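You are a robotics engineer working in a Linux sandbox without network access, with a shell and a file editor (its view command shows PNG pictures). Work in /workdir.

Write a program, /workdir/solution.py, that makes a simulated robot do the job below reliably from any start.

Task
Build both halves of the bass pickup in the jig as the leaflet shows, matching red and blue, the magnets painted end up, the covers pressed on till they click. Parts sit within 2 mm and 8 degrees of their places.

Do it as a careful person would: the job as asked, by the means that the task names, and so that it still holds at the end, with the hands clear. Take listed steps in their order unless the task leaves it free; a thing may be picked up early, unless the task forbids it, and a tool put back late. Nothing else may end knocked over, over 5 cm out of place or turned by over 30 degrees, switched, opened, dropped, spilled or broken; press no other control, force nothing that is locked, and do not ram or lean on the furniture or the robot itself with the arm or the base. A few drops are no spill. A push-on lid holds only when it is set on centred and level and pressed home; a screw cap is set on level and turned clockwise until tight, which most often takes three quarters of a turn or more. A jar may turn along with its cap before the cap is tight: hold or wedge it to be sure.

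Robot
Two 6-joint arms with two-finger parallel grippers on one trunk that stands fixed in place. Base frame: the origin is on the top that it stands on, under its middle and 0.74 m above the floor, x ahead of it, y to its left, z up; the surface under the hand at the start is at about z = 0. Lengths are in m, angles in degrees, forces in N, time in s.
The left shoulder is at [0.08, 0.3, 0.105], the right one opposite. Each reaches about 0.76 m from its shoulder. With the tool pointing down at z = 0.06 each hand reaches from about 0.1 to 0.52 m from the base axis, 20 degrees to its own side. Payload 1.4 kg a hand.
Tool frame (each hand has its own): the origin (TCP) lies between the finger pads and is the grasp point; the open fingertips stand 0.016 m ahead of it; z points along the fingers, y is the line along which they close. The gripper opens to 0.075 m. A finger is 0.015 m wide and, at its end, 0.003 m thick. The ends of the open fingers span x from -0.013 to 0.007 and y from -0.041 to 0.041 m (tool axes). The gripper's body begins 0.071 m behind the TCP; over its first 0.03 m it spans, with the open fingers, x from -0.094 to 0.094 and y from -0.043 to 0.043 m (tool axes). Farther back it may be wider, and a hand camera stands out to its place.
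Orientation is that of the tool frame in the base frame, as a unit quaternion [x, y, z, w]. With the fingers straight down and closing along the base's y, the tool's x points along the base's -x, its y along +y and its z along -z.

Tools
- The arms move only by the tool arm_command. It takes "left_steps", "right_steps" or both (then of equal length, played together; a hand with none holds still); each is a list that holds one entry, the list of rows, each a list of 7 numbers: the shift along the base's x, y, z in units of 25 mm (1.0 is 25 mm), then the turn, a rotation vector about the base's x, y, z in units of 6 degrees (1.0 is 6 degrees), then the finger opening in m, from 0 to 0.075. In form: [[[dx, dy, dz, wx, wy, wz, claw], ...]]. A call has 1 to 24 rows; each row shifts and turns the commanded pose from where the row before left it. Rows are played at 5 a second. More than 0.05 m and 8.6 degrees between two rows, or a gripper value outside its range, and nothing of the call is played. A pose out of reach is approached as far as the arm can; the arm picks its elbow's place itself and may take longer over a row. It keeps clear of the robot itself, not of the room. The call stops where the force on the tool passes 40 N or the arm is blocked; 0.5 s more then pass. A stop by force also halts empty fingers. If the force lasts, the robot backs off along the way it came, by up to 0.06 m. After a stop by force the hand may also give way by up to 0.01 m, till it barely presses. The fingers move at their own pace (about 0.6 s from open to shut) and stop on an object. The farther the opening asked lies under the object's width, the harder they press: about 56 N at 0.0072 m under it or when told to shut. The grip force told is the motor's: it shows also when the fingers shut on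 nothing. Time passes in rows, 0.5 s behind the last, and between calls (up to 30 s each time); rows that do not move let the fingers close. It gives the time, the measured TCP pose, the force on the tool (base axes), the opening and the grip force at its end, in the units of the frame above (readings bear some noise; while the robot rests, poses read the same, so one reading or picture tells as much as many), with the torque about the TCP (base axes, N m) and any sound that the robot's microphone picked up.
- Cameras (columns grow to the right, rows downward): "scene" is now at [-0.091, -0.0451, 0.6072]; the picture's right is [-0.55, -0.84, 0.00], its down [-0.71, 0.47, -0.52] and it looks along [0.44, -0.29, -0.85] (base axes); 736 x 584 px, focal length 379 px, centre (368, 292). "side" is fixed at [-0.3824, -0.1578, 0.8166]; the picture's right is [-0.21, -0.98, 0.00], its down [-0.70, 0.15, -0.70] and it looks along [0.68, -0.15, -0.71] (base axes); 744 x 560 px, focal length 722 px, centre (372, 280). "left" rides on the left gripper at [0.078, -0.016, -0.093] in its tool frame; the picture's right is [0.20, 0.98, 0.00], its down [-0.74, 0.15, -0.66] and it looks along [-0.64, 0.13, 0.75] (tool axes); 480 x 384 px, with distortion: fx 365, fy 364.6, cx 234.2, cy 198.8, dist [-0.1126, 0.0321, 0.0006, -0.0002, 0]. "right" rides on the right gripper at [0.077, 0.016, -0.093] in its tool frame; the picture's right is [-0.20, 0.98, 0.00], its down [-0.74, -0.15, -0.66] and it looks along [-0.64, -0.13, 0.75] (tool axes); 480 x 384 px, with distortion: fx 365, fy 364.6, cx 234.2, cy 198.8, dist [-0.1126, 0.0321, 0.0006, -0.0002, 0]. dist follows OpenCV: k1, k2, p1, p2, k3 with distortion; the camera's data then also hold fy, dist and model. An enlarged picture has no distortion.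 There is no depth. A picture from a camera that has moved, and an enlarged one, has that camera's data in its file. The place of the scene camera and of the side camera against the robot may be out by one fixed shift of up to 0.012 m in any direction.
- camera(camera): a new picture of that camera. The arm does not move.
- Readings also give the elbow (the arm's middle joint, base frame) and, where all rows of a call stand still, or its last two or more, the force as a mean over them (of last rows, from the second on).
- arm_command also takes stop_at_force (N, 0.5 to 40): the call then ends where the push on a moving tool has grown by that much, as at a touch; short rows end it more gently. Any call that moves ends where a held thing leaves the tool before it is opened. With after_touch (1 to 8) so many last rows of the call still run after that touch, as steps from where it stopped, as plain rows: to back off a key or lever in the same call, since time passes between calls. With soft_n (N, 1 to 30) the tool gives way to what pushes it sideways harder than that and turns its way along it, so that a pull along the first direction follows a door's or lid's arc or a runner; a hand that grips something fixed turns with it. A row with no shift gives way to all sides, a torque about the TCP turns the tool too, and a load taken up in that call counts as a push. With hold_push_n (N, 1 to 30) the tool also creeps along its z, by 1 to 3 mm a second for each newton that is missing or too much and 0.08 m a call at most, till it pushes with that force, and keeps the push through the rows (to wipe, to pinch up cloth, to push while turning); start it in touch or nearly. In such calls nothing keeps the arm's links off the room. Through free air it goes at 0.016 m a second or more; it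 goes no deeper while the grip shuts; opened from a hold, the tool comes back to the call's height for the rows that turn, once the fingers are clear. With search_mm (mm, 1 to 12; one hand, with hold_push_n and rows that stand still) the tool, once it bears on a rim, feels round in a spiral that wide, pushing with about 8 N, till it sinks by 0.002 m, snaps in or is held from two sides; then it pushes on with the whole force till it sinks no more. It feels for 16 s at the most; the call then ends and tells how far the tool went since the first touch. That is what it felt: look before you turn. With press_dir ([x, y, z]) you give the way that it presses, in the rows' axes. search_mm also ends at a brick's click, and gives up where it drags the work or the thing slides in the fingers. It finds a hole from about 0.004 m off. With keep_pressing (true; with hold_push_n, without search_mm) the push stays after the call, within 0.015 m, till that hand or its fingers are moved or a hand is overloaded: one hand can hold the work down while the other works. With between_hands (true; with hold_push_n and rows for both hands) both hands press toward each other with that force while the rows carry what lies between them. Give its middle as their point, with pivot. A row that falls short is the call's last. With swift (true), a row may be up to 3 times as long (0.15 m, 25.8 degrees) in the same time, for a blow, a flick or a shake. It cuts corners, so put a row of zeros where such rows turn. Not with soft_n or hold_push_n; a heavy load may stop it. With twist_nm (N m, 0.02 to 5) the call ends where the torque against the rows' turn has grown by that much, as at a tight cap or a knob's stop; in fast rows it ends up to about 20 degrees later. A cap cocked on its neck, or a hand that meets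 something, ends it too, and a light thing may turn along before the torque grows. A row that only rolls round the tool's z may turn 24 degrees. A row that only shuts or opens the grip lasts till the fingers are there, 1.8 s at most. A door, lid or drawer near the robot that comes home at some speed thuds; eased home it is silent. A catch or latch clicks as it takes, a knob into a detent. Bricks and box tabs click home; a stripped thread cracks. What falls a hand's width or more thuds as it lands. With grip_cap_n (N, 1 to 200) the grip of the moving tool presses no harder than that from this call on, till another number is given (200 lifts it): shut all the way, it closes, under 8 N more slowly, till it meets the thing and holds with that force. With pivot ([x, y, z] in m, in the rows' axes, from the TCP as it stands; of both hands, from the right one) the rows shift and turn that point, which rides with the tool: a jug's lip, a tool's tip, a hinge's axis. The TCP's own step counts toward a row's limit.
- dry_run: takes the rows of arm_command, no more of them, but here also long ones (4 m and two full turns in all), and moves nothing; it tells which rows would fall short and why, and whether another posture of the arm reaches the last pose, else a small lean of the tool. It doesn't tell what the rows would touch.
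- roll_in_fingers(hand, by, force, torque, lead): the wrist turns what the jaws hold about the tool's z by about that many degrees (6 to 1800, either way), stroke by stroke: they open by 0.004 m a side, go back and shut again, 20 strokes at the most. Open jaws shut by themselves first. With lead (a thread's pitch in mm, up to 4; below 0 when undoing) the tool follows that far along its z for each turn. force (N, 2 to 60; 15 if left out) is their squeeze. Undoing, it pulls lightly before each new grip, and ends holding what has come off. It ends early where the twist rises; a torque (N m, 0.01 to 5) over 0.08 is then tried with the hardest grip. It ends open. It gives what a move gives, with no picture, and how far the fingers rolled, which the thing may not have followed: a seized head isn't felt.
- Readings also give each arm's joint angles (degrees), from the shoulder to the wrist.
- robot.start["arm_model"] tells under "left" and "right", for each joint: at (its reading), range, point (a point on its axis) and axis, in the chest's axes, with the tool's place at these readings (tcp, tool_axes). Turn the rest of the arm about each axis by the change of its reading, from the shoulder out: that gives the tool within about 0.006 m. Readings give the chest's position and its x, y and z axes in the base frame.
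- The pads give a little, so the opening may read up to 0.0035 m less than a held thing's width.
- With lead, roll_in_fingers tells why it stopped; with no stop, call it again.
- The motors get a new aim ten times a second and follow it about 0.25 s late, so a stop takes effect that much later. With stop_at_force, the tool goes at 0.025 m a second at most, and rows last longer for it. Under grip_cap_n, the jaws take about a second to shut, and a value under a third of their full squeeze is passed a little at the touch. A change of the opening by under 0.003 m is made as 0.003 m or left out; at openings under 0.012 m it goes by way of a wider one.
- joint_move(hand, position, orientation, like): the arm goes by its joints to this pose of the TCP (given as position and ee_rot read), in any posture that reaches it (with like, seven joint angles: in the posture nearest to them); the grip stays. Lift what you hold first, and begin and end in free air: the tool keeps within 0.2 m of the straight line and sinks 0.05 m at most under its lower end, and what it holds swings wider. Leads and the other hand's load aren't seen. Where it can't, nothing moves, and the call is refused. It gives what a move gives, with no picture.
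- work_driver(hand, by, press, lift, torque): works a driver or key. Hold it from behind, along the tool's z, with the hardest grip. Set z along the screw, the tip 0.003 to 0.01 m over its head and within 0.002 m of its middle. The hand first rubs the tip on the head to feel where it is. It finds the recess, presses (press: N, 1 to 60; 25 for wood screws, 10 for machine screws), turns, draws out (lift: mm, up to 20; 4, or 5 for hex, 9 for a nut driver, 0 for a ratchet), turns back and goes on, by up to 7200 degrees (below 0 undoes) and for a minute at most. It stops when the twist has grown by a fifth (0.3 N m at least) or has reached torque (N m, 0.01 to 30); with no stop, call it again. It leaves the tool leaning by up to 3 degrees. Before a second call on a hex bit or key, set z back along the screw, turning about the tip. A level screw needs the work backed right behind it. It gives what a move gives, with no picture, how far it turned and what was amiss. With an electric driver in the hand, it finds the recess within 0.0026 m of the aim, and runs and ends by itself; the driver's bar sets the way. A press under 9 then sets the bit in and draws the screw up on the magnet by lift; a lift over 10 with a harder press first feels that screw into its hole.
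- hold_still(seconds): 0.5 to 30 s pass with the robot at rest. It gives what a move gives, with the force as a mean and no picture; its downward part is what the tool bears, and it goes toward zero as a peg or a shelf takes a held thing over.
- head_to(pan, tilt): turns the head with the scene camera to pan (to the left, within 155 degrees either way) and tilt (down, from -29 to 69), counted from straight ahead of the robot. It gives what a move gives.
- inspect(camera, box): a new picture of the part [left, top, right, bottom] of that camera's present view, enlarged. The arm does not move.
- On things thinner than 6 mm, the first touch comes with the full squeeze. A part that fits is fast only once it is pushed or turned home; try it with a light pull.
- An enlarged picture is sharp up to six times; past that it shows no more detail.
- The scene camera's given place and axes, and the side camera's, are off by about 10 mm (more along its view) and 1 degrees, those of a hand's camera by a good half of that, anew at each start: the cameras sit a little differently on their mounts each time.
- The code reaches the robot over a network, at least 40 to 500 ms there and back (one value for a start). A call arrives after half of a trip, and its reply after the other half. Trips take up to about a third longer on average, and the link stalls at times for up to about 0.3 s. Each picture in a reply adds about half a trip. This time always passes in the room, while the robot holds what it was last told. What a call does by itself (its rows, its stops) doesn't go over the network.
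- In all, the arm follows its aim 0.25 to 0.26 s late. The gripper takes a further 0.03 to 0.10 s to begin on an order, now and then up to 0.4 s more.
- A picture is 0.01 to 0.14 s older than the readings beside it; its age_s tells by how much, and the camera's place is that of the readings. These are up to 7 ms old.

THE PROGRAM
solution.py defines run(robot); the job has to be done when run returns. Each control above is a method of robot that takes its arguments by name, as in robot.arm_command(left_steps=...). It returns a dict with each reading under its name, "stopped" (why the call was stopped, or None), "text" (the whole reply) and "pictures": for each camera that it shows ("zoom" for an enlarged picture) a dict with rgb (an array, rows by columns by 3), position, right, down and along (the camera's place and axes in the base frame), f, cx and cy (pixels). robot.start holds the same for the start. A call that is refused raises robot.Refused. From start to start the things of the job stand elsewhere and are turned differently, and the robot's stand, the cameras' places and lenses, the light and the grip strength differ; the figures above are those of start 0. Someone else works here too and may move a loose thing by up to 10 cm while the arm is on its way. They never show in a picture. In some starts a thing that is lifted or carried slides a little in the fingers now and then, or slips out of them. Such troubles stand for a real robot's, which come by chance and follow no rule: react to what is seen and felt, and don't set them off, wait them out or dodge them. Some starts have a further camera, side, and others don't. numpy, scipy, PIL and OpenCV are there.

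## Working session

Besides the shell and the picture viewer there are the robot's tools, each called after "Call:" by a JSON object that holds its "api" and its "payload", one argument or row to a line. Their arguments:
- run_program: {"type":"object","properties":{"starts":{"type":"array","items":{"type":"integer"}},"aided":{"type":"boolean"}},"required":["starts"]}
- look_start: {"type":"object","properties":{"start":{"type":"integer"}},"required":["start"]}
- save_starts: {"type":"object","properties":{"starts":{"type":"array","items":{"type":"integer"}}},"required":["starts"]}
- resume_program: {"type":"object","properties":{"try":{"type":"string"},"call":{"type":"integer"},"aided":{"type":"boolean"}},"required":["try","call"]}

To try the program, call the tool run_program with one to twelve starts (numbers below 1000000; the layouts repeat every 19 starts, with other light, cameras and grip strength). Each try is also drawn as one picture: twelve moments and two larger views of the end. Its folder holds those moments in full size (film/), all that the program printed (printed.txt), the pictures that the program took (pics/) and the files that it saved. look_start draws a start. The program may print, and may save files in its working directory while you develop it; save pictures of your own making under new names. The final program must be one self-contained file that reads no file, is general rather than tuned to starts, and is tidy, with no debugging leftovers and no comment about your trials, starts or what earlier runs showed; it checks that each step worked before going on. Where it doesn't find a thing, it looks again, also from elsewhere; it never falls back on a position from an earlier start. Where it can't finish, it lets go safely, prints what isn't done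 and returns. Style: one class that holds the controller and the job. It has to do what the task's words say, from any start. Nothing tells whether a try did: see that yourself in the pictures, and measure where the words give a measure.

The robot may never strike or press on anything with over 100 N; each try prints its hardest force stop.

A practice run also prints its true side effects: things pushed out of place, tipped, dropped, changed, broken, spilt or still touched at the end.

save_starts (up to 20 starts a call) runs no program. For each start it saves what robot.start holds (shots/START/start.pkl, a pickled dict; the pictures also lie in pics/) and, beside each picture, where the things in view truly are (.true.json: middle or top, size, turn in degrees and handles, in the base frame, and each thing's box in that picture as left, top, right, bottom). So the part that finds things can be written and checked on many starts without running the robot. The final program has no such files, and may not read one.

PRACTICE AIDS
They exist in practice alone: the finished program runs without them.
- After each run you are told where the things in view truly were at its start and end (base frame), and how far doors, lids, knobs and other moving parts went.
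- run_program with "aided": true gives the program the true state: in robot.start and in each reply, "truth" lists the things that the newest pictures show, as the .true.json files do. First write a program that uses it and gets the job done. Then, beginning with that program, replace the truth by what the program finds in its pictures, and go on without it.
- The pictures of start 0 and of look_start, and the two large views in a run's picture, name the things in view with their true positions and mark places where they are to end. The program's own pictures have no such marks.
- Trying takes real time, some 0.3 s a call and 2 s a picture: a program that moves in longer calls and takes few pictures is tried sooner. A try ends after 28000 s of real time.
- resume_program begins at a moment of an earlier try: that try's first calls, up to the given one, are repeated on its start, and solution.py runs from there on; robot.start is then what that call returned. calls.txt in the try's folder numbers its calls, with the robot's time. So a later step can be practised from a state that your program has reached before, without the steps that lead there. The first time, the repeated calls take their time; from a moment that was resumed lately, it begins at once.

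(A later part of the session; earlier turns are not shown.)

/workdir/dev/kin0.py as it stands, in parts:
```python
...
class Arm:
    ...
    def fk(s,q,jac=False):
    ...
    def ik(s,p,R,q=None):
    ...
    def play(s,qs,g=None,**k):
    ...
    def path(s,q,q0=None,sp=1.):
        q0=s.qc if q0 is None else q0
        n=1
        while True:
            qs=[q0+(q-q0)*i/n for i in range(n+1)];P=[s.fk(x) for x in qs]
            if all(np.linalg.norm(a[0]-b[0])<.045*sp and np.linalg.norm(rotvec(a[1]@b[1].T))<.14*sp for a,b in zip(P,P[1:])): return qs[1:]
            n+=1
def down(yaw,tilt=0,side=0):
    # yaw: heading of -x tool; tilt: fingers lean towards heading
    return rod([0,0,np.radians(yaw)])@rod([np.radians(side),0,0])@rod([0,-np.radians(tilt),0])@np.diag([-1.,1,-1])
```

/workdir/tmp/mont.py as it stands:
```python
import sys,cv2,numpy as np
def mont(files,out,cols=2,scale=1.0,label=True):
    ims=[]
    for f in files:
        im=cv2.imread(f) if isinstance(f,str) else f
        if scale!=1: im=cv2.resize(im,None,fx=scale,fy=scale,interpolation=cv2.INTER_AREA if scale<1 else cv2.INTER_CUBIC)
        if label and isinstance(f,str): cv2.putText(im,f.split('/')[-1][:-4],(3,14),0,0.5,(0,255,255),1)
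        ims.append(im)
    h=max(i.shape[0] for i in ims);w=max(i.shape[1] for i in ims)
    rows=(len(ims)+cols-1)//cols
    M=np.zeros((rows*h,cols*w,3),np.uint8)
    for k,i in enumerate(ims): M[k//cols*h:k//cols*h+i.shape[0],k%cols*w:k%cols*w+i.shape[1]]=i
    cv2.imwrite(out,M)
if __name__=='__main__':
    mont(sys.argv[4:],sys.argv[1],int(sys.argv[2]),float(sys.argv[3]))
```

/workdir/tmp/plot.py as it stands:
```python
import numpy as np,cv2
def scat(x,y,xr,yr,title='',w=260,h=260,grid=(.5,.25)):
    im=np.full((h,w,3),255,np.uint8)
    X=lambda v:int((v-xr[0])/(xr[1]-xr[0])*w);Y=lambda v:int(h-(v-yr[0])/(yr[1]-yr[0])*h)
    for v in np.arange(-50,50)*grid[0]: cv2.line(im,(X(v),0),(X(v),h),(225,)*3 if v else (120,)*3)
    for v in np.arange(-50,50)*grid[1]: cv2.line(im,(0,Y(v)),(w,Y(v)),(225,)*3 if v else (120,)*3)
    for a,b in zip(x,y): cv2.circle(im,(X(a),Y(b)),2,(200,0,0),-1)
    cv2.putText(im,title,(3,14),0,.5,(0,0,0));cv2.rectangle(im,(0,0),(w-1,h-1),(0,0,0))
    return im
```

View /workdir/tmp/a.png

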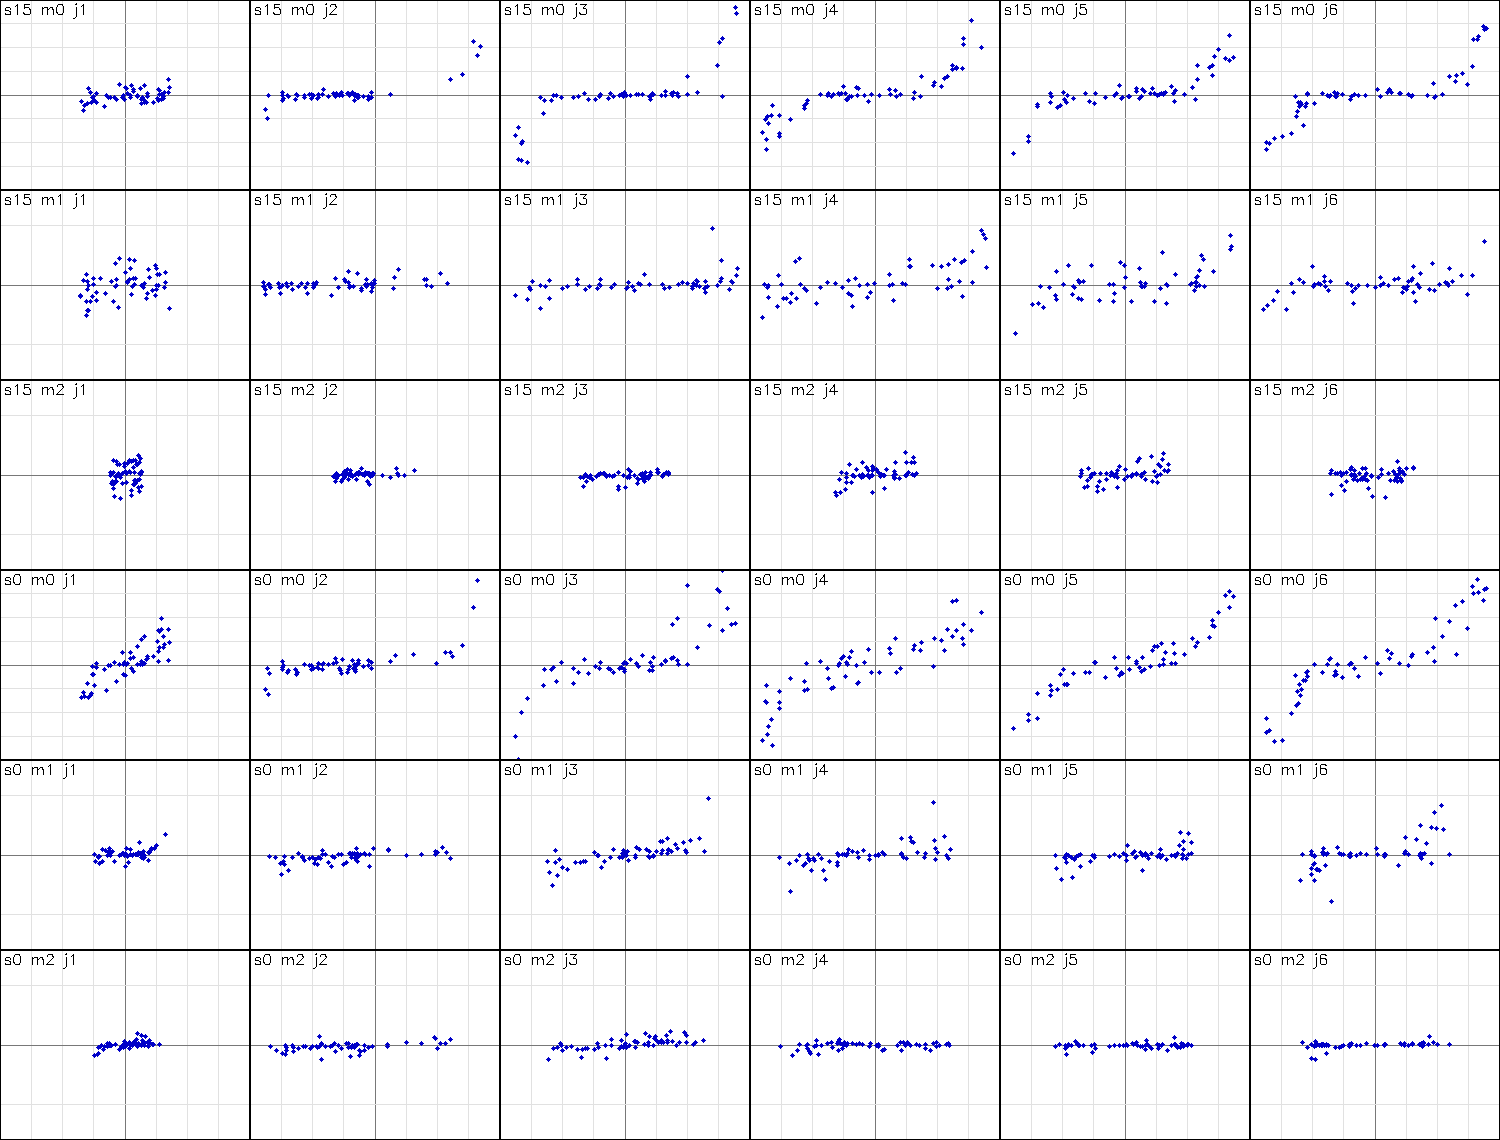

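```bash
cd /workdir; cat > dev/vis0.py <<'E'
import numpy as np, cv2
from scipy.spatial.transform import Rotation as Rot
def K_of(p): return np.array([[p['f'],0,p['cx']],[0,p.get('fy',p['f']),p['cy']],[0,0,1.]])
def D_of(p): return np.array(p.get('dist',np.zeros(5)),float)
def cam_pose(p):
    T=np.eye(4);T[:3,:3]=Rot.from_matrix(np.array([p['right'],p['down'],p['along']]).T).as_matrix();T[:3,3]=p['position'];return T
def tf(T,P): return np.asarray(P)@T[:3,:3].T+T[:3,3]
def proj(p,Pc):
    x=Pc[...,0]/Pc[...,2];y=Pc[...,1]/Pc[...,2]
    if 'dist' in p:
        k1,k2,p1,p2,k3=p['dist'];r=x*x+y*y;g=1+k1*r+k2*r*r+k3*r**3
        x,y=x*g+2*p1*x*y+p2*(r+2*x*x),y*g+p1*(r+2*y*y)+2*p2*x*y
    return np.stack([p['f']*x+p['cx']-.5,p.get('fy',p['f'])*y+p['cy']-.5],-1)
def expT(v):
    T=np.eye(4);T[:3,:3]=Rot.from_rotvec(v[3:]).as_matrix();T[:3,3]=v[:3];return T
def logT(T): return np.r_[T[:3,3],Rot.from_matrix(T[:3,:3]).as_rotvec()]
inv=np.linalg.inv
def rectify(p,Tco,xr,yr,z,res):
    X,Y=np.meshgrid(np.arange(xr[0],xr[1],res),np.arange(yr[1],yr[0],-res))
    uv=proj(p,tf(Tco,np.stack([X,Y,X*0+z],-1))).astype(np.float32)
    return cv2.remap(p['rgb'],uv[...,0],uv[...,1],cv2.INTER_CUBIC)
E
cat > tmp/t.py <<'E'
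import sys,json;sys.path[:0]=['dev','tmp']
from kin0 import *
from vis0 import *
c=json.load(open('runs/002_start15/pics/006_zoom.json'));c['rgb']=cv2.imread('runs/002_start15/pics/006_zoom.png')
Tj=expT([.2943,.0758,.012,0,0,np.radians(-90.65)])
im=rectify(c,inv(cam_pose(c))@Tj,(-.11,.11),(-.05,.05),0,1/6000)
for x in range(-110,111,10):
    cv2.line(im,((x+110)*6,0),((x+110)*6,600),(0,255,0) if x else (0,0,255));cv2.putText(im,str(x),((x+110)*6,12),0,.4,(255,255,255))
for y in range(-50,51,10):
    cv2.line(im,(0,(50-y)*6),(1400,(50-y)*6),(0,255,0) if y else (0,0,255));cv2.putText(im,str(y),(0,(50-y)*6),0,.4,(255,255,255))
cv2.imwrite('tmp/a.png',im)
E
python3 tmp/t.py
```

```text
(no output)
```

View /workdir/tmp/a.png

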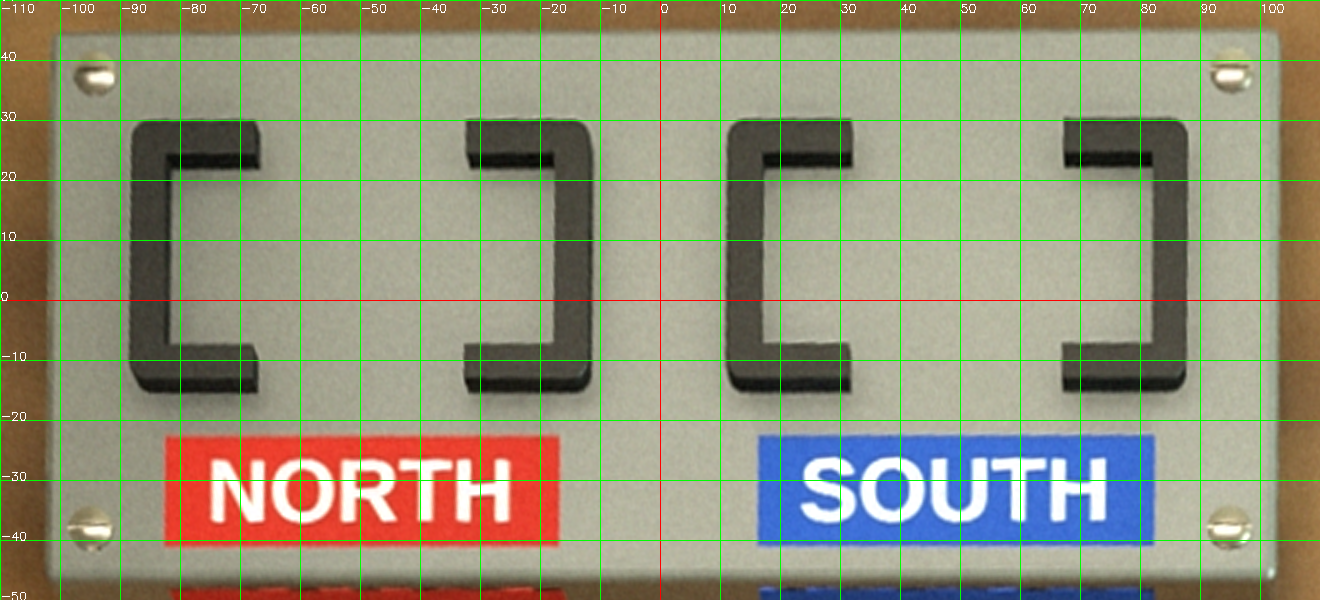

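```bash
cd /workdir; cat >> dev/vis0.py <<'E'
LUM=np.array([.33,.34,.33]);RED=np.array([.8,-.4,-.4]);BLUE=np.array([-.6,-.2,.8])
def seg(a,b,n):
    a=np.array(a,float);b=np.array(b,float);t=(np.arange(n)+1)/(n+1)
    P=a+(b-a)*t[:,None];d=(b-a)/np.linalg.norm(b-a)
    return P,np.tile([d[1],-d[0]],(n,1))
def rect(cx,cy,a,b,na,nb,m=0):
    S=[seg((cx-a+m,cy-b),(cx+a-m,cy-b),na),seg((cx+a,cy-b+m),(cx+a,cy+b-m),nb),seg((cx+a-m,cy+b),(cx-a+m,cy+b),na),seg((cx-a,cy+b-m),(cx-a,cy-b+m),nb)]
    return np.vstack([s[0] for s in S]),np.vstack([s[1] for s in S])
def search(p,T,P,N,W,reach):
    # P n x3 (m), N n x2 outward normals, W n x3 inside-minus-outside colour weights (0: any)
    if '_f' not in p: p['_f']=cv2.GaussianBlur(p['rgb'].astype(np.float32),(0,0),.8)
    Tn=np.c_[-N[:,1],N[:,0],0*N[:,0]]
    uv=proj(p,tf(T,P));t=proj(p,tf(T,P+1e-4*Tn))-uv;t/=np.linalg.norm(t,axis=1)[:,None]
    n=np.c_[-t[:,1],t[:,0]]
    s=np.arange(-reach-2,reach+3)
    prof=0
    for o in (-1.5,0,1.5):
        X=(uv[:,None]+o*t[:,None]+n[:,None]*s[None,:,None]).astype(np.float32)
        prof=prof+cv2.remap(p['_f'],X[...,0],X[...,1],cv2.INTER_LINEAR,borderMode=cv2.BORDER_REPLICATE)/3
    g=(prof[:,:-2]-prof[:,2:])/2
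    sc=np.where(np.abs(W).sum(1)[:,None]>0,(g*W[:,None]).sum(2),np.linalg.norm(g,axis=2))
    pk=(sc[:,1:-1]>=sc[:,:-2])&(sc[:,1:-1]>sc[:,2:])
    w=sc[:,1:-1]*pk*np.exp(-.5*(s[2:-2]/reach)**2)
    k=w.argmax(1);i=np.arange(len(P));a,b,c=sc[i,k],sc[i,k+1],sc[i,k+2]
    d=s[2:-2][k]+np.clip(.5*(a-c)/np.minimum(a-2*b+c,-1e-6),-1,1)
    h,wd=p['rgb'].shape[:2]
    ok=(w[i,k]>3)&(uv[:,0]>3)&(uv[:,0]<wd-4)&(uv[:,1]>3)&(uv[:,1]<h-4)
    return uv+n*d[:,None],n,ok
def fit(p,T,model,reaches=(12,8,5,3,2),prior=(.02,.1)):
    T0=T.copy()
    for r in reaches:
        P,N,W=model(inv(T)[:3,3])
        tg,n,ok=search(p,T,P,N,W,r)
        for it in range(6):
            f=lambda T:((proj(p,tf(T,P))-tg)*n).sum(1)
            e=f(T);J=np.stack([(f(T@expT(d*1e-6))-e)/1e-6 for d in np.eye(6)],1)
            c=max(r*.6*.7**it,.6);w=ok/(1+(e/c)**2)**2
            L=np.diag(np.repeat(prior,3)**-2.)
            T=T@expT(-np.linalg.solve(J.T@(J*w[:,None])+L,J.T@(w*e)+L@logT(inv(T0)@T)))
    return T,f(T),ok
def draw(p,T,model,s=2):
    im=cv2.resize(p['rgb'][:,:,::-1],None,fx=s,fy=s,interpolation=cv2.INTER_CUBIC)
    for u in proj(p,tf(T,model(inv(T)[:3,3])[0])): cv2.circle(im,tuple(int(x) for x in ((u+.5)*s-.5)*16),16,(0,255,0),-1,cv2.LINE_AA,4)
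    return im
JP=dict(nx=49.5,ny=6.3,ia=32,ib=16,w=6,h=3.7,end=17.3,lx=49.5,ly=-31.8,la=32.7,lb=9.1,A=102,B=46,lz=0)
def jig_model(eye,d=JP,d0=JP,outline=True):
    Ps,Ns,Ws=[],[],[]
    def add(P,N,z,W): Ps.append(np.c_[P,np.zeros(len(P))+z]);Ns.append(N);Ws.append(np.tile(W,(len(P),1)))
    def br(d):
        a,b,w,e=d['ia'],d['ib'],d['w'],d['end']
        S=[seg(*x) for x in (((e,-b-w),(a+w-3,-b-w),7),((a+w,-b-w+3),(a+w,b+w-3),14),((a+w-3,b+w),(e,b+w),7),((e,b+w),(e,b),2),((e,b),(a,b),5),((a,b),(a,-b),12),((a,-b),(e,-b),5),((e,-b),(e,-b-w),2))]
        P=np.vstack([s[0] for s in S]);N=np.vstack([s[1] for s in S]);P=np.vstack([P,-P]);N=np.vstack([N,-N])
        return np.vstack([P+[-d['nx'],d['ny']],P+[d['nx'],d['ny']]]),np.vstack([N,N])
    P0,N=br(d0);face=((eye[:2]*1000-P0)*N).sum(1)>0
    add(br(d)[0],N,np.where(face,0,d['h']),-LUM)
    add(*rect(-d['lx'],d['ly'],d['la'],d['lb'],20,6),d['lz'],RED)
    add(*rect(d['lx'],d['ly'],d['la'],d['lb'],20,6),d['lz'],BLUE)
    if outline:
        P0,N=rect(0,0,d0['A'],d0['B'],30,15);k=((eye[:2]*1000-P0)*N).sum(1)<-20
        add(rect(0,0,d['A'],d['B'],30,15)[0][k],N[k],0,BLUE)
    return np.vstack(Ps)/1000,np.vstack(Ns),np.vstack(Ws)
def jig_coarse(p,T):
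    res=.001
    tm=np.zeros((100,210,3),np.float32)
    R=lambda x0,x1,y0,y1,c:cv2.rectangle(tm,(int(x0+105),int(50-y1)),(int(x1+105),int(50-y0)),c,-1)
    for s in (-1,1):
        x=s*49.5;R(x-38,x+38,-16,28,(0,0,1));R(x-32,x+32,-10,22,(0,0,0));R(x-17,x+17,-17,29,(0,0,0));R(x-33,x+33,-41,-23,(1,0,0) if s<0 else (0,1,0))
    tm=cv2.GaussianBlur(tm,(0,0),2);tm-=tm.mean((0,1));best=None
    for dz in (-.015,0,.015):
      for yaw in np.radians(np.arange(-9,10,3)):
        T1=T@expT([0,0,dz,0,0,yaw]);im=rectify(p,T1,(-.145,.145),(-.09,.09),0,res).astype(np.float32)
        s=im.sum(2)+1
        F=np.dstack([(im[...,0]/s>.58),(im[...,2]/s>.48),(s<200)&(s>2)]).astype(np.float32)
        m=cv2.matchTemplate(F,tm,cv2.TM_CCORR);_,v,_,l=cv2.minMaxLoc(m)
        if best is None or v>best[0]: best=(v,T1@expT([(l[0]-40)*res,(40-l[1])*res,0,0,0,0]))
    return best[1]
E
cat > tmp/t.py <<'E'
import sys,json;sys.path[:0]=['dev','tmp']
from kin0 import *
from vis0 import *
from mont import mont
from scipy.optimize import least_squares
np.set_printoptions(precision=2,suppress=True,linewidth=200)
S=[s for s in pickle.load(open('runs/005_start15/shots.pkl','rb')) if s['tag'][:3]=='jig' or s['tag'] in('f75','f50','f30','f16','f8','f0')]
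Tj=expT([.2943,.0758,.012,0,0,np.radians(-90.65)]);Tj[:2,3]+=[-.012,.007]
ims=[]
for s in S:
    p=s['pic'];T=jig_coarse(p,inv(cam_pose(p))@Tj)
    T,e,ok=fit(p,T,jig_model);s['T']=T
    ims.append(draw(p,T,jig_model,1))
mont(ims[5:25],'tmp/a.png',5,.6)
keys=[k for k in JP if k not in('nx','ny')];d=dict(JP);df=np.zeros(4)
for rep in range(2):
    obs=[]
    for s in S:
        eye=inv(s['T'])[:3,3];obs.append((eye,*search(s['pic'],s['T'],*jig_model(eye,d),2)))
    def res(x):
        dd=dict(d,**dict(zip(keys,x)));r=[]
        for i,(s,(eye,tg,n,ok)) in enumerate(zip(S,obs)):
            T=s['T']@expT(x[len(keys)+4+6*i:][:6]/1000);p=dict(s['pic']);f=x[len(keys):][:4]
            p['f']+=f[0];p['fy']+=f[0];p['cx']+=f[1];p['cy']+=f[2];p['dist']=p['dist']+[f[3]/100,0,0,0,0]
            r.append(((proj(p,tf(T,jig_model(eye,dd)[0]))-tg)*n).sum(1)[ok])
        return np.concatenate(r)
    sp=np.zeros((sum(o[3].sum() for o in obs),len(keys)+4+6*len(S)));sp[:,:len(keys)+4]=1;k=0
    for i,o in enumerate(obs): sp[k:k+o[3].sum(),len(keys)+4+6*i:][:,:6]=1;k+=o[3].sum()
    from scipy.optimize._numdiff import approx_derivative
    jac=lambda x:approx_derivative(res,x,method='2-point',abs_step=1e-4,sparsity=sp).toarray()
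    r=least_squares(res,np.r_[[d[k] for k in keys],df,np.zeros(6*len(S))],jac=jac,loss='cauchy',f_scale=.3,max_nfev=12)
    d.update(zip(keys,r.x));print({k:round(float(v),2) for k,v in d.items()},r.x[len(keys):][:4],np.median(np.abs(r.fun)))
for s in S:
    s['T'],e,ok=fit(s['pic'],s['T'],lambda e:jig_model(e,d),(3,2,2))
    a=Arm(pickle.load(open('shots/15/start.pkl','rb')),'left')
    Tn=cam_pose(s['pic']);Tt=Tj@inv(s['T']);E=Tt@inv(Tn);p=a.fk(s['q'])[0]
    print(s['tag'],(np.abs(e[ok])<.6).sum(),np.degrees(s['q']).round(0),(tf(E,p)-p)*1000,np.degrees(logT(E)[3:]))
    s['pic'].pop('_f')
pickle.dump(S,open('tmp/S15.pkl','wb'))
E
time python3 tmp/t.py | sed 's/  */ /g'
```

```text
{'nx': 49.5, 'ny': 6.3, 'ia': 32.38, 'ib': 16.02, 'w': 5.74, 'h': 3.74, 'end': 17.52, 'lx': 49.47, 'ly': -32.01, 'la': 32.95, 'lb': 9.29, 'A': 102.32, 'B': 45.91, 'lz': -0.11} [-0.46 0.14 0.31 -0.49] 0.09759310602170783
{'nx': 49.5, 'ny': 6.3, 'ia': 32.36, 'ib': 16.02, 'w': 5.76, 'h': 3.72, 'end': 17.52, 'lx': 49.47, 'ly': -32.0, 'la': 32.94, 'lb': 9.29, 'A': 102.28, 'B': 45.92, 'lz': -0.13} [-0.34 -0.01 0.06 -0.45] 0.09857090007991841
f75 357 [41. 16. 94. 72. 89. 40.] [ -1.51 7.21 -10.51] [ 1.04 -0.74 1.93]
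f50 363 [41. 16. 94. 72. 89. 40.] [ -1.77 6.84 -10.47] [ 1.07 -0.76 1.84]
f30 361 [41. 15. 94. 72. 89. 40.] [ -1.59 7.3 -10.46] [ 1.04 -0.74 1.94]
f16 362 [41. 15. 94. 72. 89. 40.] [ -0.91 7.54 -10.21] [ 1.02 -0.8 2.07]
f8 359 [41. 15. 94. 72. 89. 40.] [ -1.24 7.33 -10.25] [ 1.04 -0.82 2.03]
f0 364 [41. 15. 94. 72. 89. 40.] [ -1.42 7.17 -10.26] [ 1.06 -0.8 1.99]
jig0 312 [ 42. 15. 103. 63. 89. 41.] [ 0.11 8.51 -11.82] [ 1.06 -0.76 2.18]
jig1 321 [40. 19. 90. 82. 81. 39.] [ -2.55 6.25 -10.4 ] [ 1.54 -1.39 1.84]
jig2 335 [45. 11. 96. 74. 89. 16.] [ -0.45 8.89 -10.15] [ 0.99 -0.89 2.27]
jig3 330 [ 45. 11. 97. 74. 89. -14.] [ 0.97 8.67 -9.7 ] [ 1.08 -1.12 2.36]
jig4 371 [ 45. 11. 97. 74. 89. -43.] [ 3.18 8.16 -8.73] [ 1.1 -0.73 2.34]
jig5 323 [ 48. 13. 103. 64. 89. -43.] [ 3.95 7.93 -9.44] [ 0.97 -0.73 2.19]
jig6 322 [ 46. 10. 99. 73. 89. -73.] [ 4.3 4.4 -9.72] [ 0.76 -0.48 1.89]
jig7 308 [ 46. 10. 99. 72. 89. -103.] [ 3.79 2.93 -10.12] [ 0.58 -0.36 1.95]
jig8 377 [ 52. 24. 89. 82. 101. -37.] [ 4.74 8.28 -9.36] [ 0.61 -2.01 2.02]
jig9 335 [ 45. -20. 123. 57. 91. -1.] [ 0.1 8.86 -9.61] [ 0.58 -0.44 1.84]
jig10 306 [ 53. 10. 99. 73. 104. 7.] [ 2.23 9.17 -9.48] [ 0.21 -1.67 2.11]
jig11 351 [37. 10. 99. 73. 76. -7.] [ -0.46 6.81 -10.13] [ 1.4 -0.98 1.9 ]
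jig12 345 [ 45. -15. 111. 83. 89. -1.] [-1.82 11.05 -8.65] [ 0.74 -1.03 2.21]
jig13 325 [ 45. -10. 122. 67. 89. -1.] [ -0.21 11.26 -10. ] [ 0.91 -0.89 2.24]
jig14 311 [ 45. 12. 102. 67. 89. -1.] [ 0.88 8.43 -10.61] [ 0.96 -1.1 2.11]
jig15 340 [45. 10. 99. 72. 89. 73.] [ -3.32 5.13 -11.49] [ 0.83 -0.96 1.77]
jig16 340 [ 45. 10. 99. 72. 89. 103.] [ -3.82 3.67 -11.02] [ 0.76 -0.7 1.79]
jig17 340 [45. 10. 99. 73. 89. 45.] [ -2.51 6.37 -10.55] [ 0.98 -1. 2.04]
jig18 324 [ 42. 13. 103. 64. 89. 43.] [ -1.45 7.02 -10.88] [ 0.99 -0.82 2.01]
real	0m15.505s
user	0m18.715s
sys	0m0.538s
```

View /workdir/tmp/a.png

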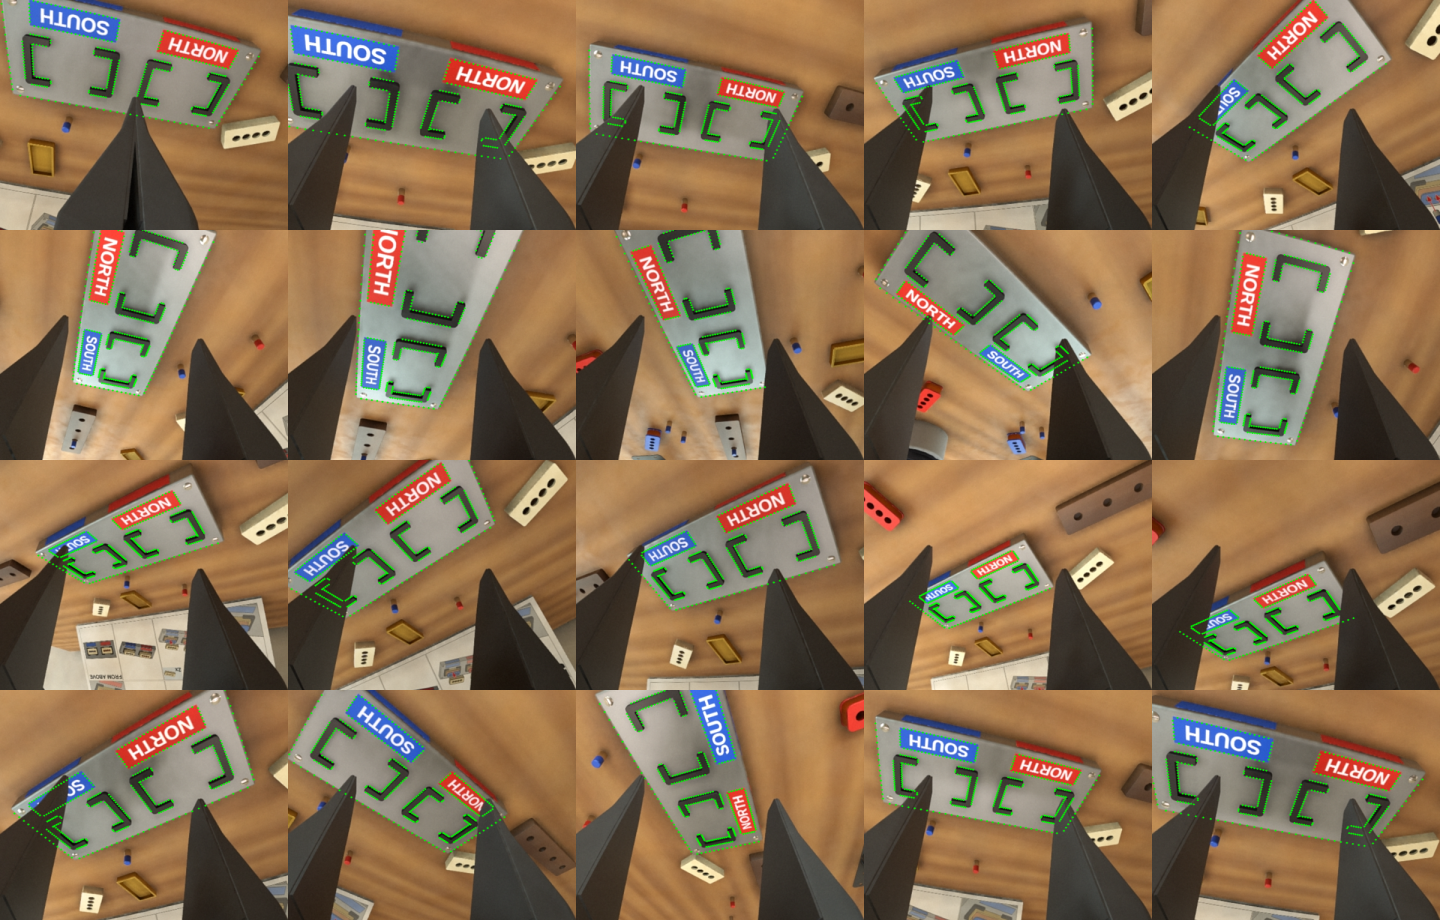

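```bash
cd /workdir; cat > tmp/t.py <<'E'
import sys,json;sys.path[:0]=['dev','tmp']
from kin0 import *
from vis0 import *
from scipy.optimize import least_squares
np.set_printoptions(precision=2,suppress=True,linewidth=200)
S=pickle.load(open('tmp/S15.pkl','rb'))
st=pickle.load(open('shots/15/start.pkl','rb'))
a=Arm(st,'left')
def FK(q):
    p,R=a.fk(q);T=np.eye(4);T[:3,:3]=R;T[:3,3]=p;return T
M=inv(FK(a.q0))@cam_pose(st['pictures']['left']);print(M*1000)
for s in S:
    T=cam_pose(s['pic'])@inv(M);s['qp']=a.ik(T[:3,3],T[:3,:3],s['q'])
for s in S[:6]: 
    E=inv(S[0]['T']@inv(s['T']))
    T=cam_pose(S[0]['pic'])@inv(E)@inv(M)
    print(np.degrees(s['qp']-S[0]['qp']),np.degrees(a.ik(T[:3,3],T[:3,:3],s['q'])-S[0]['qp']))
S=S[5:]
def res(x,mode):
    Tj=expT([*x[:3],0,0,x[3]]);r=[]
    for s in S:
        q=s['qp']+x[4:10]
        if mode>0: q=q-x[17:23]*np.tanh((s['qc']-s['qp'])/.003)
        if mode>1: q=q+x[23:29]*(s['qp']-S[0]['qp'])
        T=s['T'].copy();T[:3,3]*=1+x[16]
        e=logT(inv(FK(q)@M@expT(x[10:16])@inv(M))@Tj@inv(T)@inv(M))
        r.append(e/([.0005]*3+[.002]*3))
    return np.r_[np.ravel(r),x[4:10]/.03,x[10:13]/.004,x[13:16]/.007,x[17:23]/.01,x[23:29]/.03]
for mode in range(3):
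    x0=np.zeros(29);x0[:4]=.28,.08,.012,-1.58
    r=least_squares(res,x0,args=(mode,));x=r.x
    print('jig',x[:3]*1000,np.degrees(x[3]),'off',np.degrees(x[4:10]),'cam',x[10:13]*1000,np.degrees(x[13:16]),'scale',1+x[16],'bl',np.degrees(x[17:23]),'gain%',x[23:]*100)
    e=r.fun[:len(S)*6].reshape(-1,6)*([.5]*3+[.1146]*3);print(e.std(0))
E
time python3 tmp/t.py | sed 's/  */ /g'
```

```text
[[ 203.31 -738.39 -643. 76.33]
 [ 979.11 152.44 134.53 -16.13]
 [ -1.32 -656.92 753.96 -92.93]
 [ 0. 0. 0. 1000. ]]
[0. 0. 0. 0. 0. 0.] [ 0. -0. 0. 0. 0. 0.]
[-0.1 -0.04 0.09 -0.02 -0.02 0.01] [-0. -0.02 0.06 -0. 0.01 0.02]
[-0.01 -0.23 0.25 -0.31 0.16 0.22] [-0.02 -0.26 0.28 -0.31 0.15 0.22]
[ 0.1 -0.27 0.36 -0.34 0.33 0.51] [-0.01 -0.29 0.32 -0.33 0.35 0.54]
[ 0.03 -0.31 0.41 -0.37 0.32 0.48] [-0. -0.35 0.4 -0.38 0.37 0.55]
[-0.02 -0.34 0.45 -0.38 0.32 0.48] [-0.01 -0.35 0.41 -0.36 0.37 0.55]
jig [283.72 80.89 21.37] -90.49096761562122 off [-0. 0. -0.17 0.24 1.19 2.06] cam [ 3.94 -3.34 6.23] [-0.16 0.17 -0.11] scale 0.969963175188652 bl [0. 0. 0. 0. 0. 0.] gain% [0. 0. 0. 0. 0. 0.]
[0.69 0.64 0.6 0.17 0.23 0.24]
jig [283.94 80.7 24.02] -90.43863784164924 off [-0. -0.07 -0.7 0.85 1.28 2.08] cam [ 3.46 -2.99 6.73] [-0.17 0.15 -0.12] scale 0.9688337227603028 bl [0.22 0.07 0.04 0.17 0.12 0.08] gain% [0. 0. 0. 0. 0. 0.]
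[0.43 0.53 0.46 0.15 0.16 0.14]
jig [284.22 80.85 25.35] -90.3867437194676 off [ 0. -0.09 -0.68 0.85 1.3 2.12] cam [ 3.4 -2.13 6.41] [-0.17 0.15 -0.13] scale 0.9660667789638404 bl [0.22 0.06 0.03 0.14 0.14 0.11] gain% [-1.41 -0.31 -0.4 -0.69 0.28 0.12]
[0.43 0.51 0.45 0.15 0.16 0.13]
real	0m2.014s
user	0m2.082s
sys	0m0.078s
```

```bash
cd /workdir; cat dev/kin0.py dev/vis0.py > solution.py; cat >> solution.py <<'E'
def run(robot):
    np.set_printoptions(precision=2,suppress=True,linewidth=200)
    n='left'
    a=Arm(robot.start,n,robot)
    shots=[]
    def shot(tag,cam=n,box=None):
        r=robot.camera(camera=cam) if box is None else robot.inspect(camera=cam,box=[int(b) for b in box])
        p=list(r['pictures'].values())[0]
        shots.append(dict(tag=tag,pic=p,q=a.q.copy(),qc=a.qc.copy(),gap=a.r[n+'_finger_gap']))
    def go(p,R,g=None):
        q=a.ik(np.array(p),R)
        if q is None: print('no ik',p); return False
        a.play(a.path(q)+[q]*3,g); return True
    go([.27,.08,.09],down(0),.075)
    for g in (.075,.06,.045,.03,.016,0):
        a.play([a.qc]*3,g);shot('f%d'%(g*1000))
    go([.28,.08,.065],down(-10),.075);shot('n')
    rng=np.random.default_rng(int(robot.start['pictures']['scene']['f']));S=np.array([.6,1,1,1,1,1.]);q=a.qc.copy()
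    for k in range(70):
        q0=a.q.copy()
        u=np.radians(rng.uniform(-1.8,1.8,6))*S
        u=np.where(np.abs(q0-q)>.045,-np.sign(q0-q)*np.abs(u),u)
        a.play([q0+u]*2);shot('n')
    go([.27,.08,.14],down(-45),0)
    sc=robot.start['pictures']['scene'];p=np.array([.2,-.08,.27]);y=sc['position']-p;y/=np.linalg.norm(y)
    z=np.array([.14,-.38,0]);z-=y*(y@z);z/=np.linalg.norm(z)
    for s in (1,-1):
        R=np.array([np.cross(s*y,z),s*y,z]).T
        if go(p,R,0):
            u=proj(sc,tf(inv(cam_pose(sc)),p))
            shot('side','scene',[*(u-[110,90]),*(u+[110,90])]);shot('sidez','scene',[*(u-[60,48]),*(u+[60,48])]);break
    go([.27,.08,.14],down(-45),.075)
    go([.2,.2,.1],down(-20,-20),.075)
    go([.3,.5,.1],down(40,-12),.075)
    for g in (.075,.045,.016,0):
        a.play([a.qc]*3,g);shot('g%d'%(g*1000))
    pickle.dump((robot.start,shots),open('shots.pkl','wb'))
    print(' '*3000)
E
```

```text
(no output)
```

Call:
{"api": "run_program", "payload": {
  "starts": [34,53],
  "aided": true
}}

```text
start 34: the program ran to its end; ended at 119 s after 170 calls; force stops 0; side effects: none; picture: runs/007_start34/film.png
truly, at the start (base frame, m): base plate middle [0.43, -0.002, 0.004], turned 179.0 degrees; red coil middle [0.116, 0.055, 0.007], turned -173.0 degrees; red magnet middle [0.339, 0.431, 0.009], turned 79.0 degrees; red magnet middle [0.315, 0.345, 0.009], turned 68.0 degrees; red magnet middle [0.171, 0.275, 0.009], turned 54.0 degrees; red magnet middle [0.422, 0.094, 0.009], turned -175.0 degrees; base plate middle [0.366, -0.229, 0.004], turned -54.0 degrees; blue coil middle [0.116, -0.13, 0.007], turned 60.0 degrees; blue magnet middle [0.358, 0.029, 0.009], turned 124.0 degrees; blue magnet middle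 [0.164, -0.09, 0.009], turned -49.0 degrees; blue magnet middle [0.249, -0.177, 0.015], turned -95.0 degrees; blue magnet middle [0.175, -0.126, 0.009], turned 157.0 degrees; pickup cover middle [0.33, 0.231, 0.006], turned -65.0 degrees; pickup cover middle [0.424, -0.081, 0.006], turned 135.0 degrees; magnet holder middle [0.242, 0.295, 0.006], turned -90.0 degrees; magnet holder middle [0.25, -0.16, 0.006], turned -95.0 degrees
truly, at the end (base frame, m): base plate middle [0.43, -0.002, 0.004], turned 179.0 degrees; red coil middle [0.116, 0.055, 0.007], turned -173.0 degrees; red magnet middle [0.339, 0.431, 0.009], turned 79.0 degrees; red magnet middle [0.315, 0.345, 0.009], turned 68.0 degrees; red magnet middle [0.171, 0.275, 0.009], turned 54.0 degrees; red magnet middle [0.422, 0.094, 0.009], turned -175.0 degrees; base plate middle [0.366, -0.229, 0.004], turned -54.0 degrees; blue coil middle [0.116, -0.13, 0.007], turned 60.0 degrees; blue magnet middle [0.358, 0.029, 0.009], turned 124.0 degrees; blue magnet middle [0.164, -0.09, 0.009], turned -49.0 degrees; blue magnet middle [0.249, -0.177, 0.015], turned -95.0 degrees; blue magnet middle [0.175, -0.126, 0.009], turned 157.0 degrees; pickup cover middle [0.33, 0.231, 0.006], turned -65.0 degrees; pickup cover middle [0.424, -0.081, 0.006], turned 135.0 degrees; magnet holder middle [0.25, -0.16, 0.006], turned -95.0 degrees; magnet holder middle [0.242, 0.295, 0.006], turned -90.0 degrees

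start 53: the program ran to its end; ended at 110 s after 170 calls; force stops 0; side effects: none; picture: runs/007_start53/film.png
truly, at the start (base frame, m): base plate middle [0.43, -0.002, 0.004], turned 179.0 degrees; red coil middle [0.116, 0.055, 0.007], turned -173.0 degrees; red magnet middle [0.339, 0.431, 0.009], turned 79.0 degrees; red magnet middle [0.315, 0.345, 0.009], turned 68.0 degrees; red magnet middle [0.171, 0.275, 0.009], turned 54.0 degrees; red magnet middle [0.422, 0.094, 0.009], turned -175.0 degrees; base plate middle [0.366, -0.229, 0.004], turned -54.0 degrees; blue coil middle [0.116, -0.13, 0.007], turned 60.0 degrees; blue magnet middle [0.358, 0.029, 0.009], turned 124.0 degrees; blue magnet middle [0.164, -0.09, 0.009], turned -49.0 degrees; blue magnet middle [0.249, -0.177, 0.015], turned -95.0 degrees; blue magnet middle [0.175, -0.126, 0.009], turned 157.0 degrees; pickup cover middle [0.33, 0.231, 0.006], turned -65.0 degrees; pickup cover middle [0.424, -0.081, 0.006], turned 135.0 degrees; magnet holder middle [0.242, 0.295, 0.006], turned -90.0 degrees; magnet holder middle [0.25, -0.16, 0.006], turned -95.0 degrees
truly, at the end (base frame, m): base plate middle [0.43, -0.002, 0.004], turned 179.0 degrees; red coil middle [0.116, 0.055, 0.007], turned -173.0 degrees; red magnet middle [0.339, 0.431, 0.009], turned 79.0 degrees; red magnet middle [0.315, 0.345, 0.009], turned 68.0 degrees; red magnet middle [0.171, 0.275, 0.009], turned 54.0 degrees; red magnet middle [0.422, 0.094, 0.009], turned -175.0 degrees; base plate middle [0.366, -0.229, 0.004], turned -54.0 degrees; blue coil middle [0.116, -0.13, 0.007], turned 60.0 degrees; blue magnet middle [0.358, 0.029, 0.009], turned 124.0 degrees; blue magnet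 middle [0.164, -0.09, 0.009], turned -49.0 degrees; blue magnet middle [0.249, -0.177, 0.015], turned -95.0 degrees; blue magnet middle [0.175, -0.126, 0.009], turned 157.0 degrees; pickup cover middle [0.33, 0.231, 0.006], turned -65.0 degrees; pickup cover middle [0.424, -0.081, 0.006], turned 135.0 degrees; magnet holder middle [0.25, -0.16, 0.006], turned -95.0 degrees; magnet holder middle [0.242, 0.295, 0.006], turned -90.0 degrees
```

```bash
cd /workdir; sed -i 's/^JP=.*/JP=dict(nx=48,ny=6.1,ia=31.38,ib=15.53,w=5.59,h=3.6,end=17,lx=48,ly=-31.03,la=31.94,lb=9,A=99.2,B=44.53,lz=-.12)/' dev/vis0.py; cat > tmp/t.py <<'E'
import sys,json;sys.path[:0]=['dev','tmp']
from kin0 import *
from vis0 import *
from plot import *
from mont import mont
np.set_printoptions(precision=2,suppress=True,linewidth=200)
rows=[];out={}
for n in (34,53):
    st,SS=pickle.load(open(f'runs/007_start{n}/shots.pkl','rb'))
    a=Arm(st,'left')
    def FK(q):
        p,R=a.fk(q);T=np.eye(4);T[:3,:3]=R;T[:3,3]=p;return T
    M=inv(FK(a.q0))@cam_pose(st['pictures']['left'])
    Tj=expT([.284,.081,.02,0,0,np.radians(-90)])
    S=[s for s in SS if s['tag']=='n'];E=None
    for s in S:
        p=s['pic']
        T=jig_coarse(p,inv(cam_pose(p))@Tj) if E is None else E@inv(cam_pose(p))@Tj
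        T,e,ok=fit(p,T,jig_model)
        if E is None: E=T@inv(inv(cam_pose(p))@Tj);print(logT(E)*([1000]*3+[57.3]*3),M[:3,3]*1000)
        X=cam_pose(p)@inv(M);s['qp']=a.ik(X[:3,3],X[:3,:3],s['q'])
        X=Tj@inv(T)@E@inv(M);s['qt']=a.ik(X[:3,3],X[:3,:3],s['q'])
    qc,qp,qt,qr=[np.degrees([s[k] for s in S]) for k in('qc','qp','qt','q')]
    out[n]=(qc,qp,qt,qr)
    qt+=(qp-qt).mean(0)
    rows.append(np.hstack([scat((qc[1:]-qt[:-1])[:,j],np.diff(qt,axis=0)[:,j],(-2,2),(-1,1),f'{n} true move j{j+1}',250,190) for j in range(6)]))
    rows.append(np.hstack([scat((qc-qp)[:,j],(qp-qt)[:,j],(-2,2),(-.5,.5),f'{n} read-true j{j+1}',250,190) for j in range(6)]))
    print((qp-qr).std(0))
pickle.dump(out,open('tmp/nudge.pkl','wb'))
cv2.imwrite('tmp/a.png',np.vstack(rows))
D={s['tag']:s for s in SS}
mont([np.ascontiguousarray(D[t]['pic']['rgb'][:,:,::-1]) for t in ('side','sidez')],'tmp/b.png',2)
E
time python3 tmp/t.py | sed 's/  */ /g'
```

```text
[ 9.82 -3.27 -9.39 1.41 -2.33 1.31] [ 76.12 -15.83 -92.84]
[0.03 0.04 0.04 0.04 0.03 0.04]
[-5.21 -3.89 -3.86 0.6 -1.86 1.15] [ 78.23 -17.03 -92.91]
[0.02 0.03 0.04 0.04 0.03 0.03]
real	0m5.311s
user	0m4.702s
sys	0m0.410s
```

View /workdir/tmp/a.png

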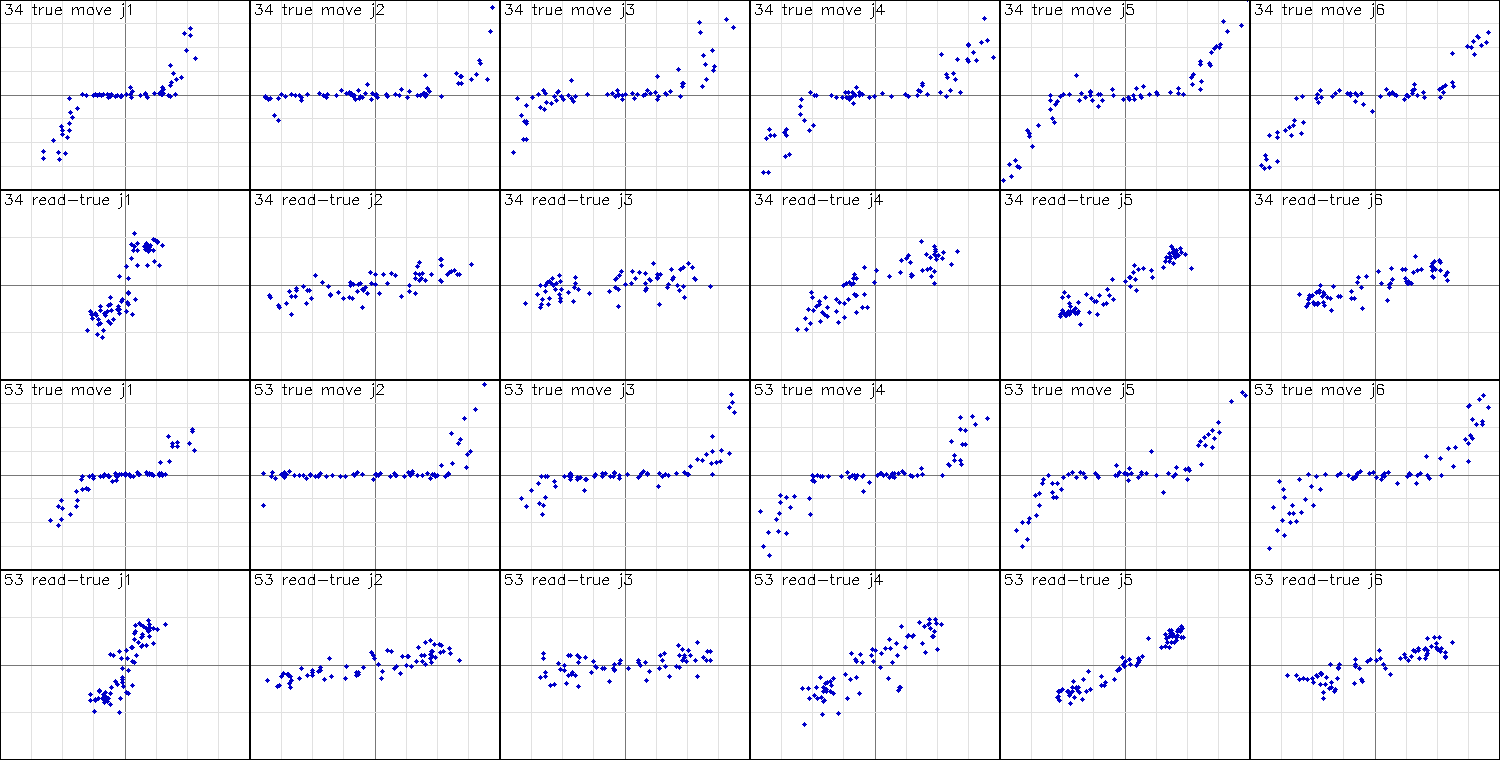

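View /workdir/tmp/b.png

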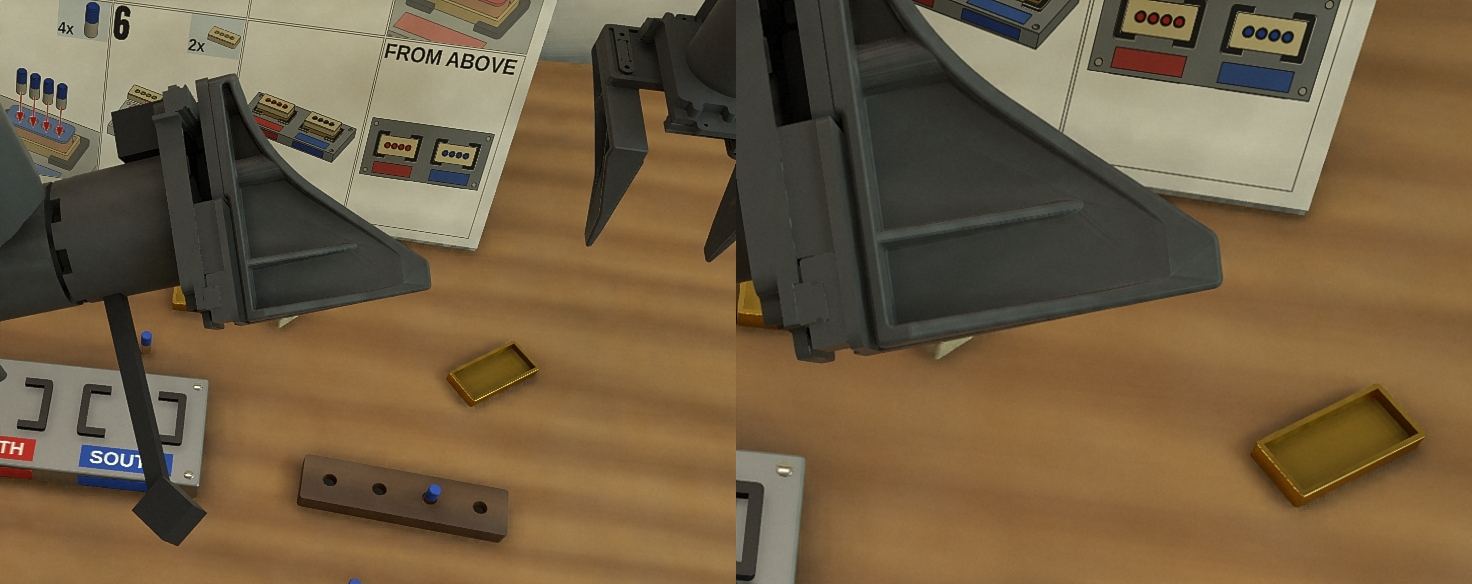

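```bash
cd /workdir; cat > tmp/t.py <<'E'
import sys,json;sys.path[:0]=['dev','tmp']
from kin0 import *
from vis0 import *
from mont import mont
np.set_printoptions(precision=2,suppress=True,linewidth=200)
ims=[];ims2=[]
for n in (34,53):
    st,SS=pickle.load(open(f'runs/007_start{n}/shots.pkl','rb'))
    a=Arm(st,'left')
    def FK(q):
        p,R=a.fk(q);T=np.eye(4);T[:3,:3]=R;T[:3,3]=p;return T
    D={s['tag']:s for s in SS};s=D['side']
    T=inv(cam_pose(s['pic']))@FK(s['q'])@expT([0,0,0,-np.pi/2,0,0])
    im=rectify(s['pic'],T,(-.11,.03),(-.03,.085),0,1/5000)[:,:,::-1].copy()
    for x in range(-110,31,10):
        cv2.line(im,((x+110)*5,0),((x+110)*5,600),(0,200,0) if x else (0,0,255));cv2.putText(im,str(x),((x+110)*5,12),0,.4,(255,255,255))
    for y in range(-30,86,10):
        cv2.line(im,(0,(85-y)*5),(1400,(85-y)*5),(0,200,0) if y else (0,0,255));cv2.putText(im,str(-y),(0,(85-y)*5),0,.4,(255,255,255))
    ims.append(im)
for t in ('g75','g16'):
    im=cv2.resize(D[t]['pic']['rgb'][:,:,::-1],None,fx=1.5,fy=1.5,interpolation=cv2.INTER_CUBIC);ims.append(im)
mont(ims,'tmp/a.png',2)
E
python3 tmp/t.py
```

```text
(no output)
```

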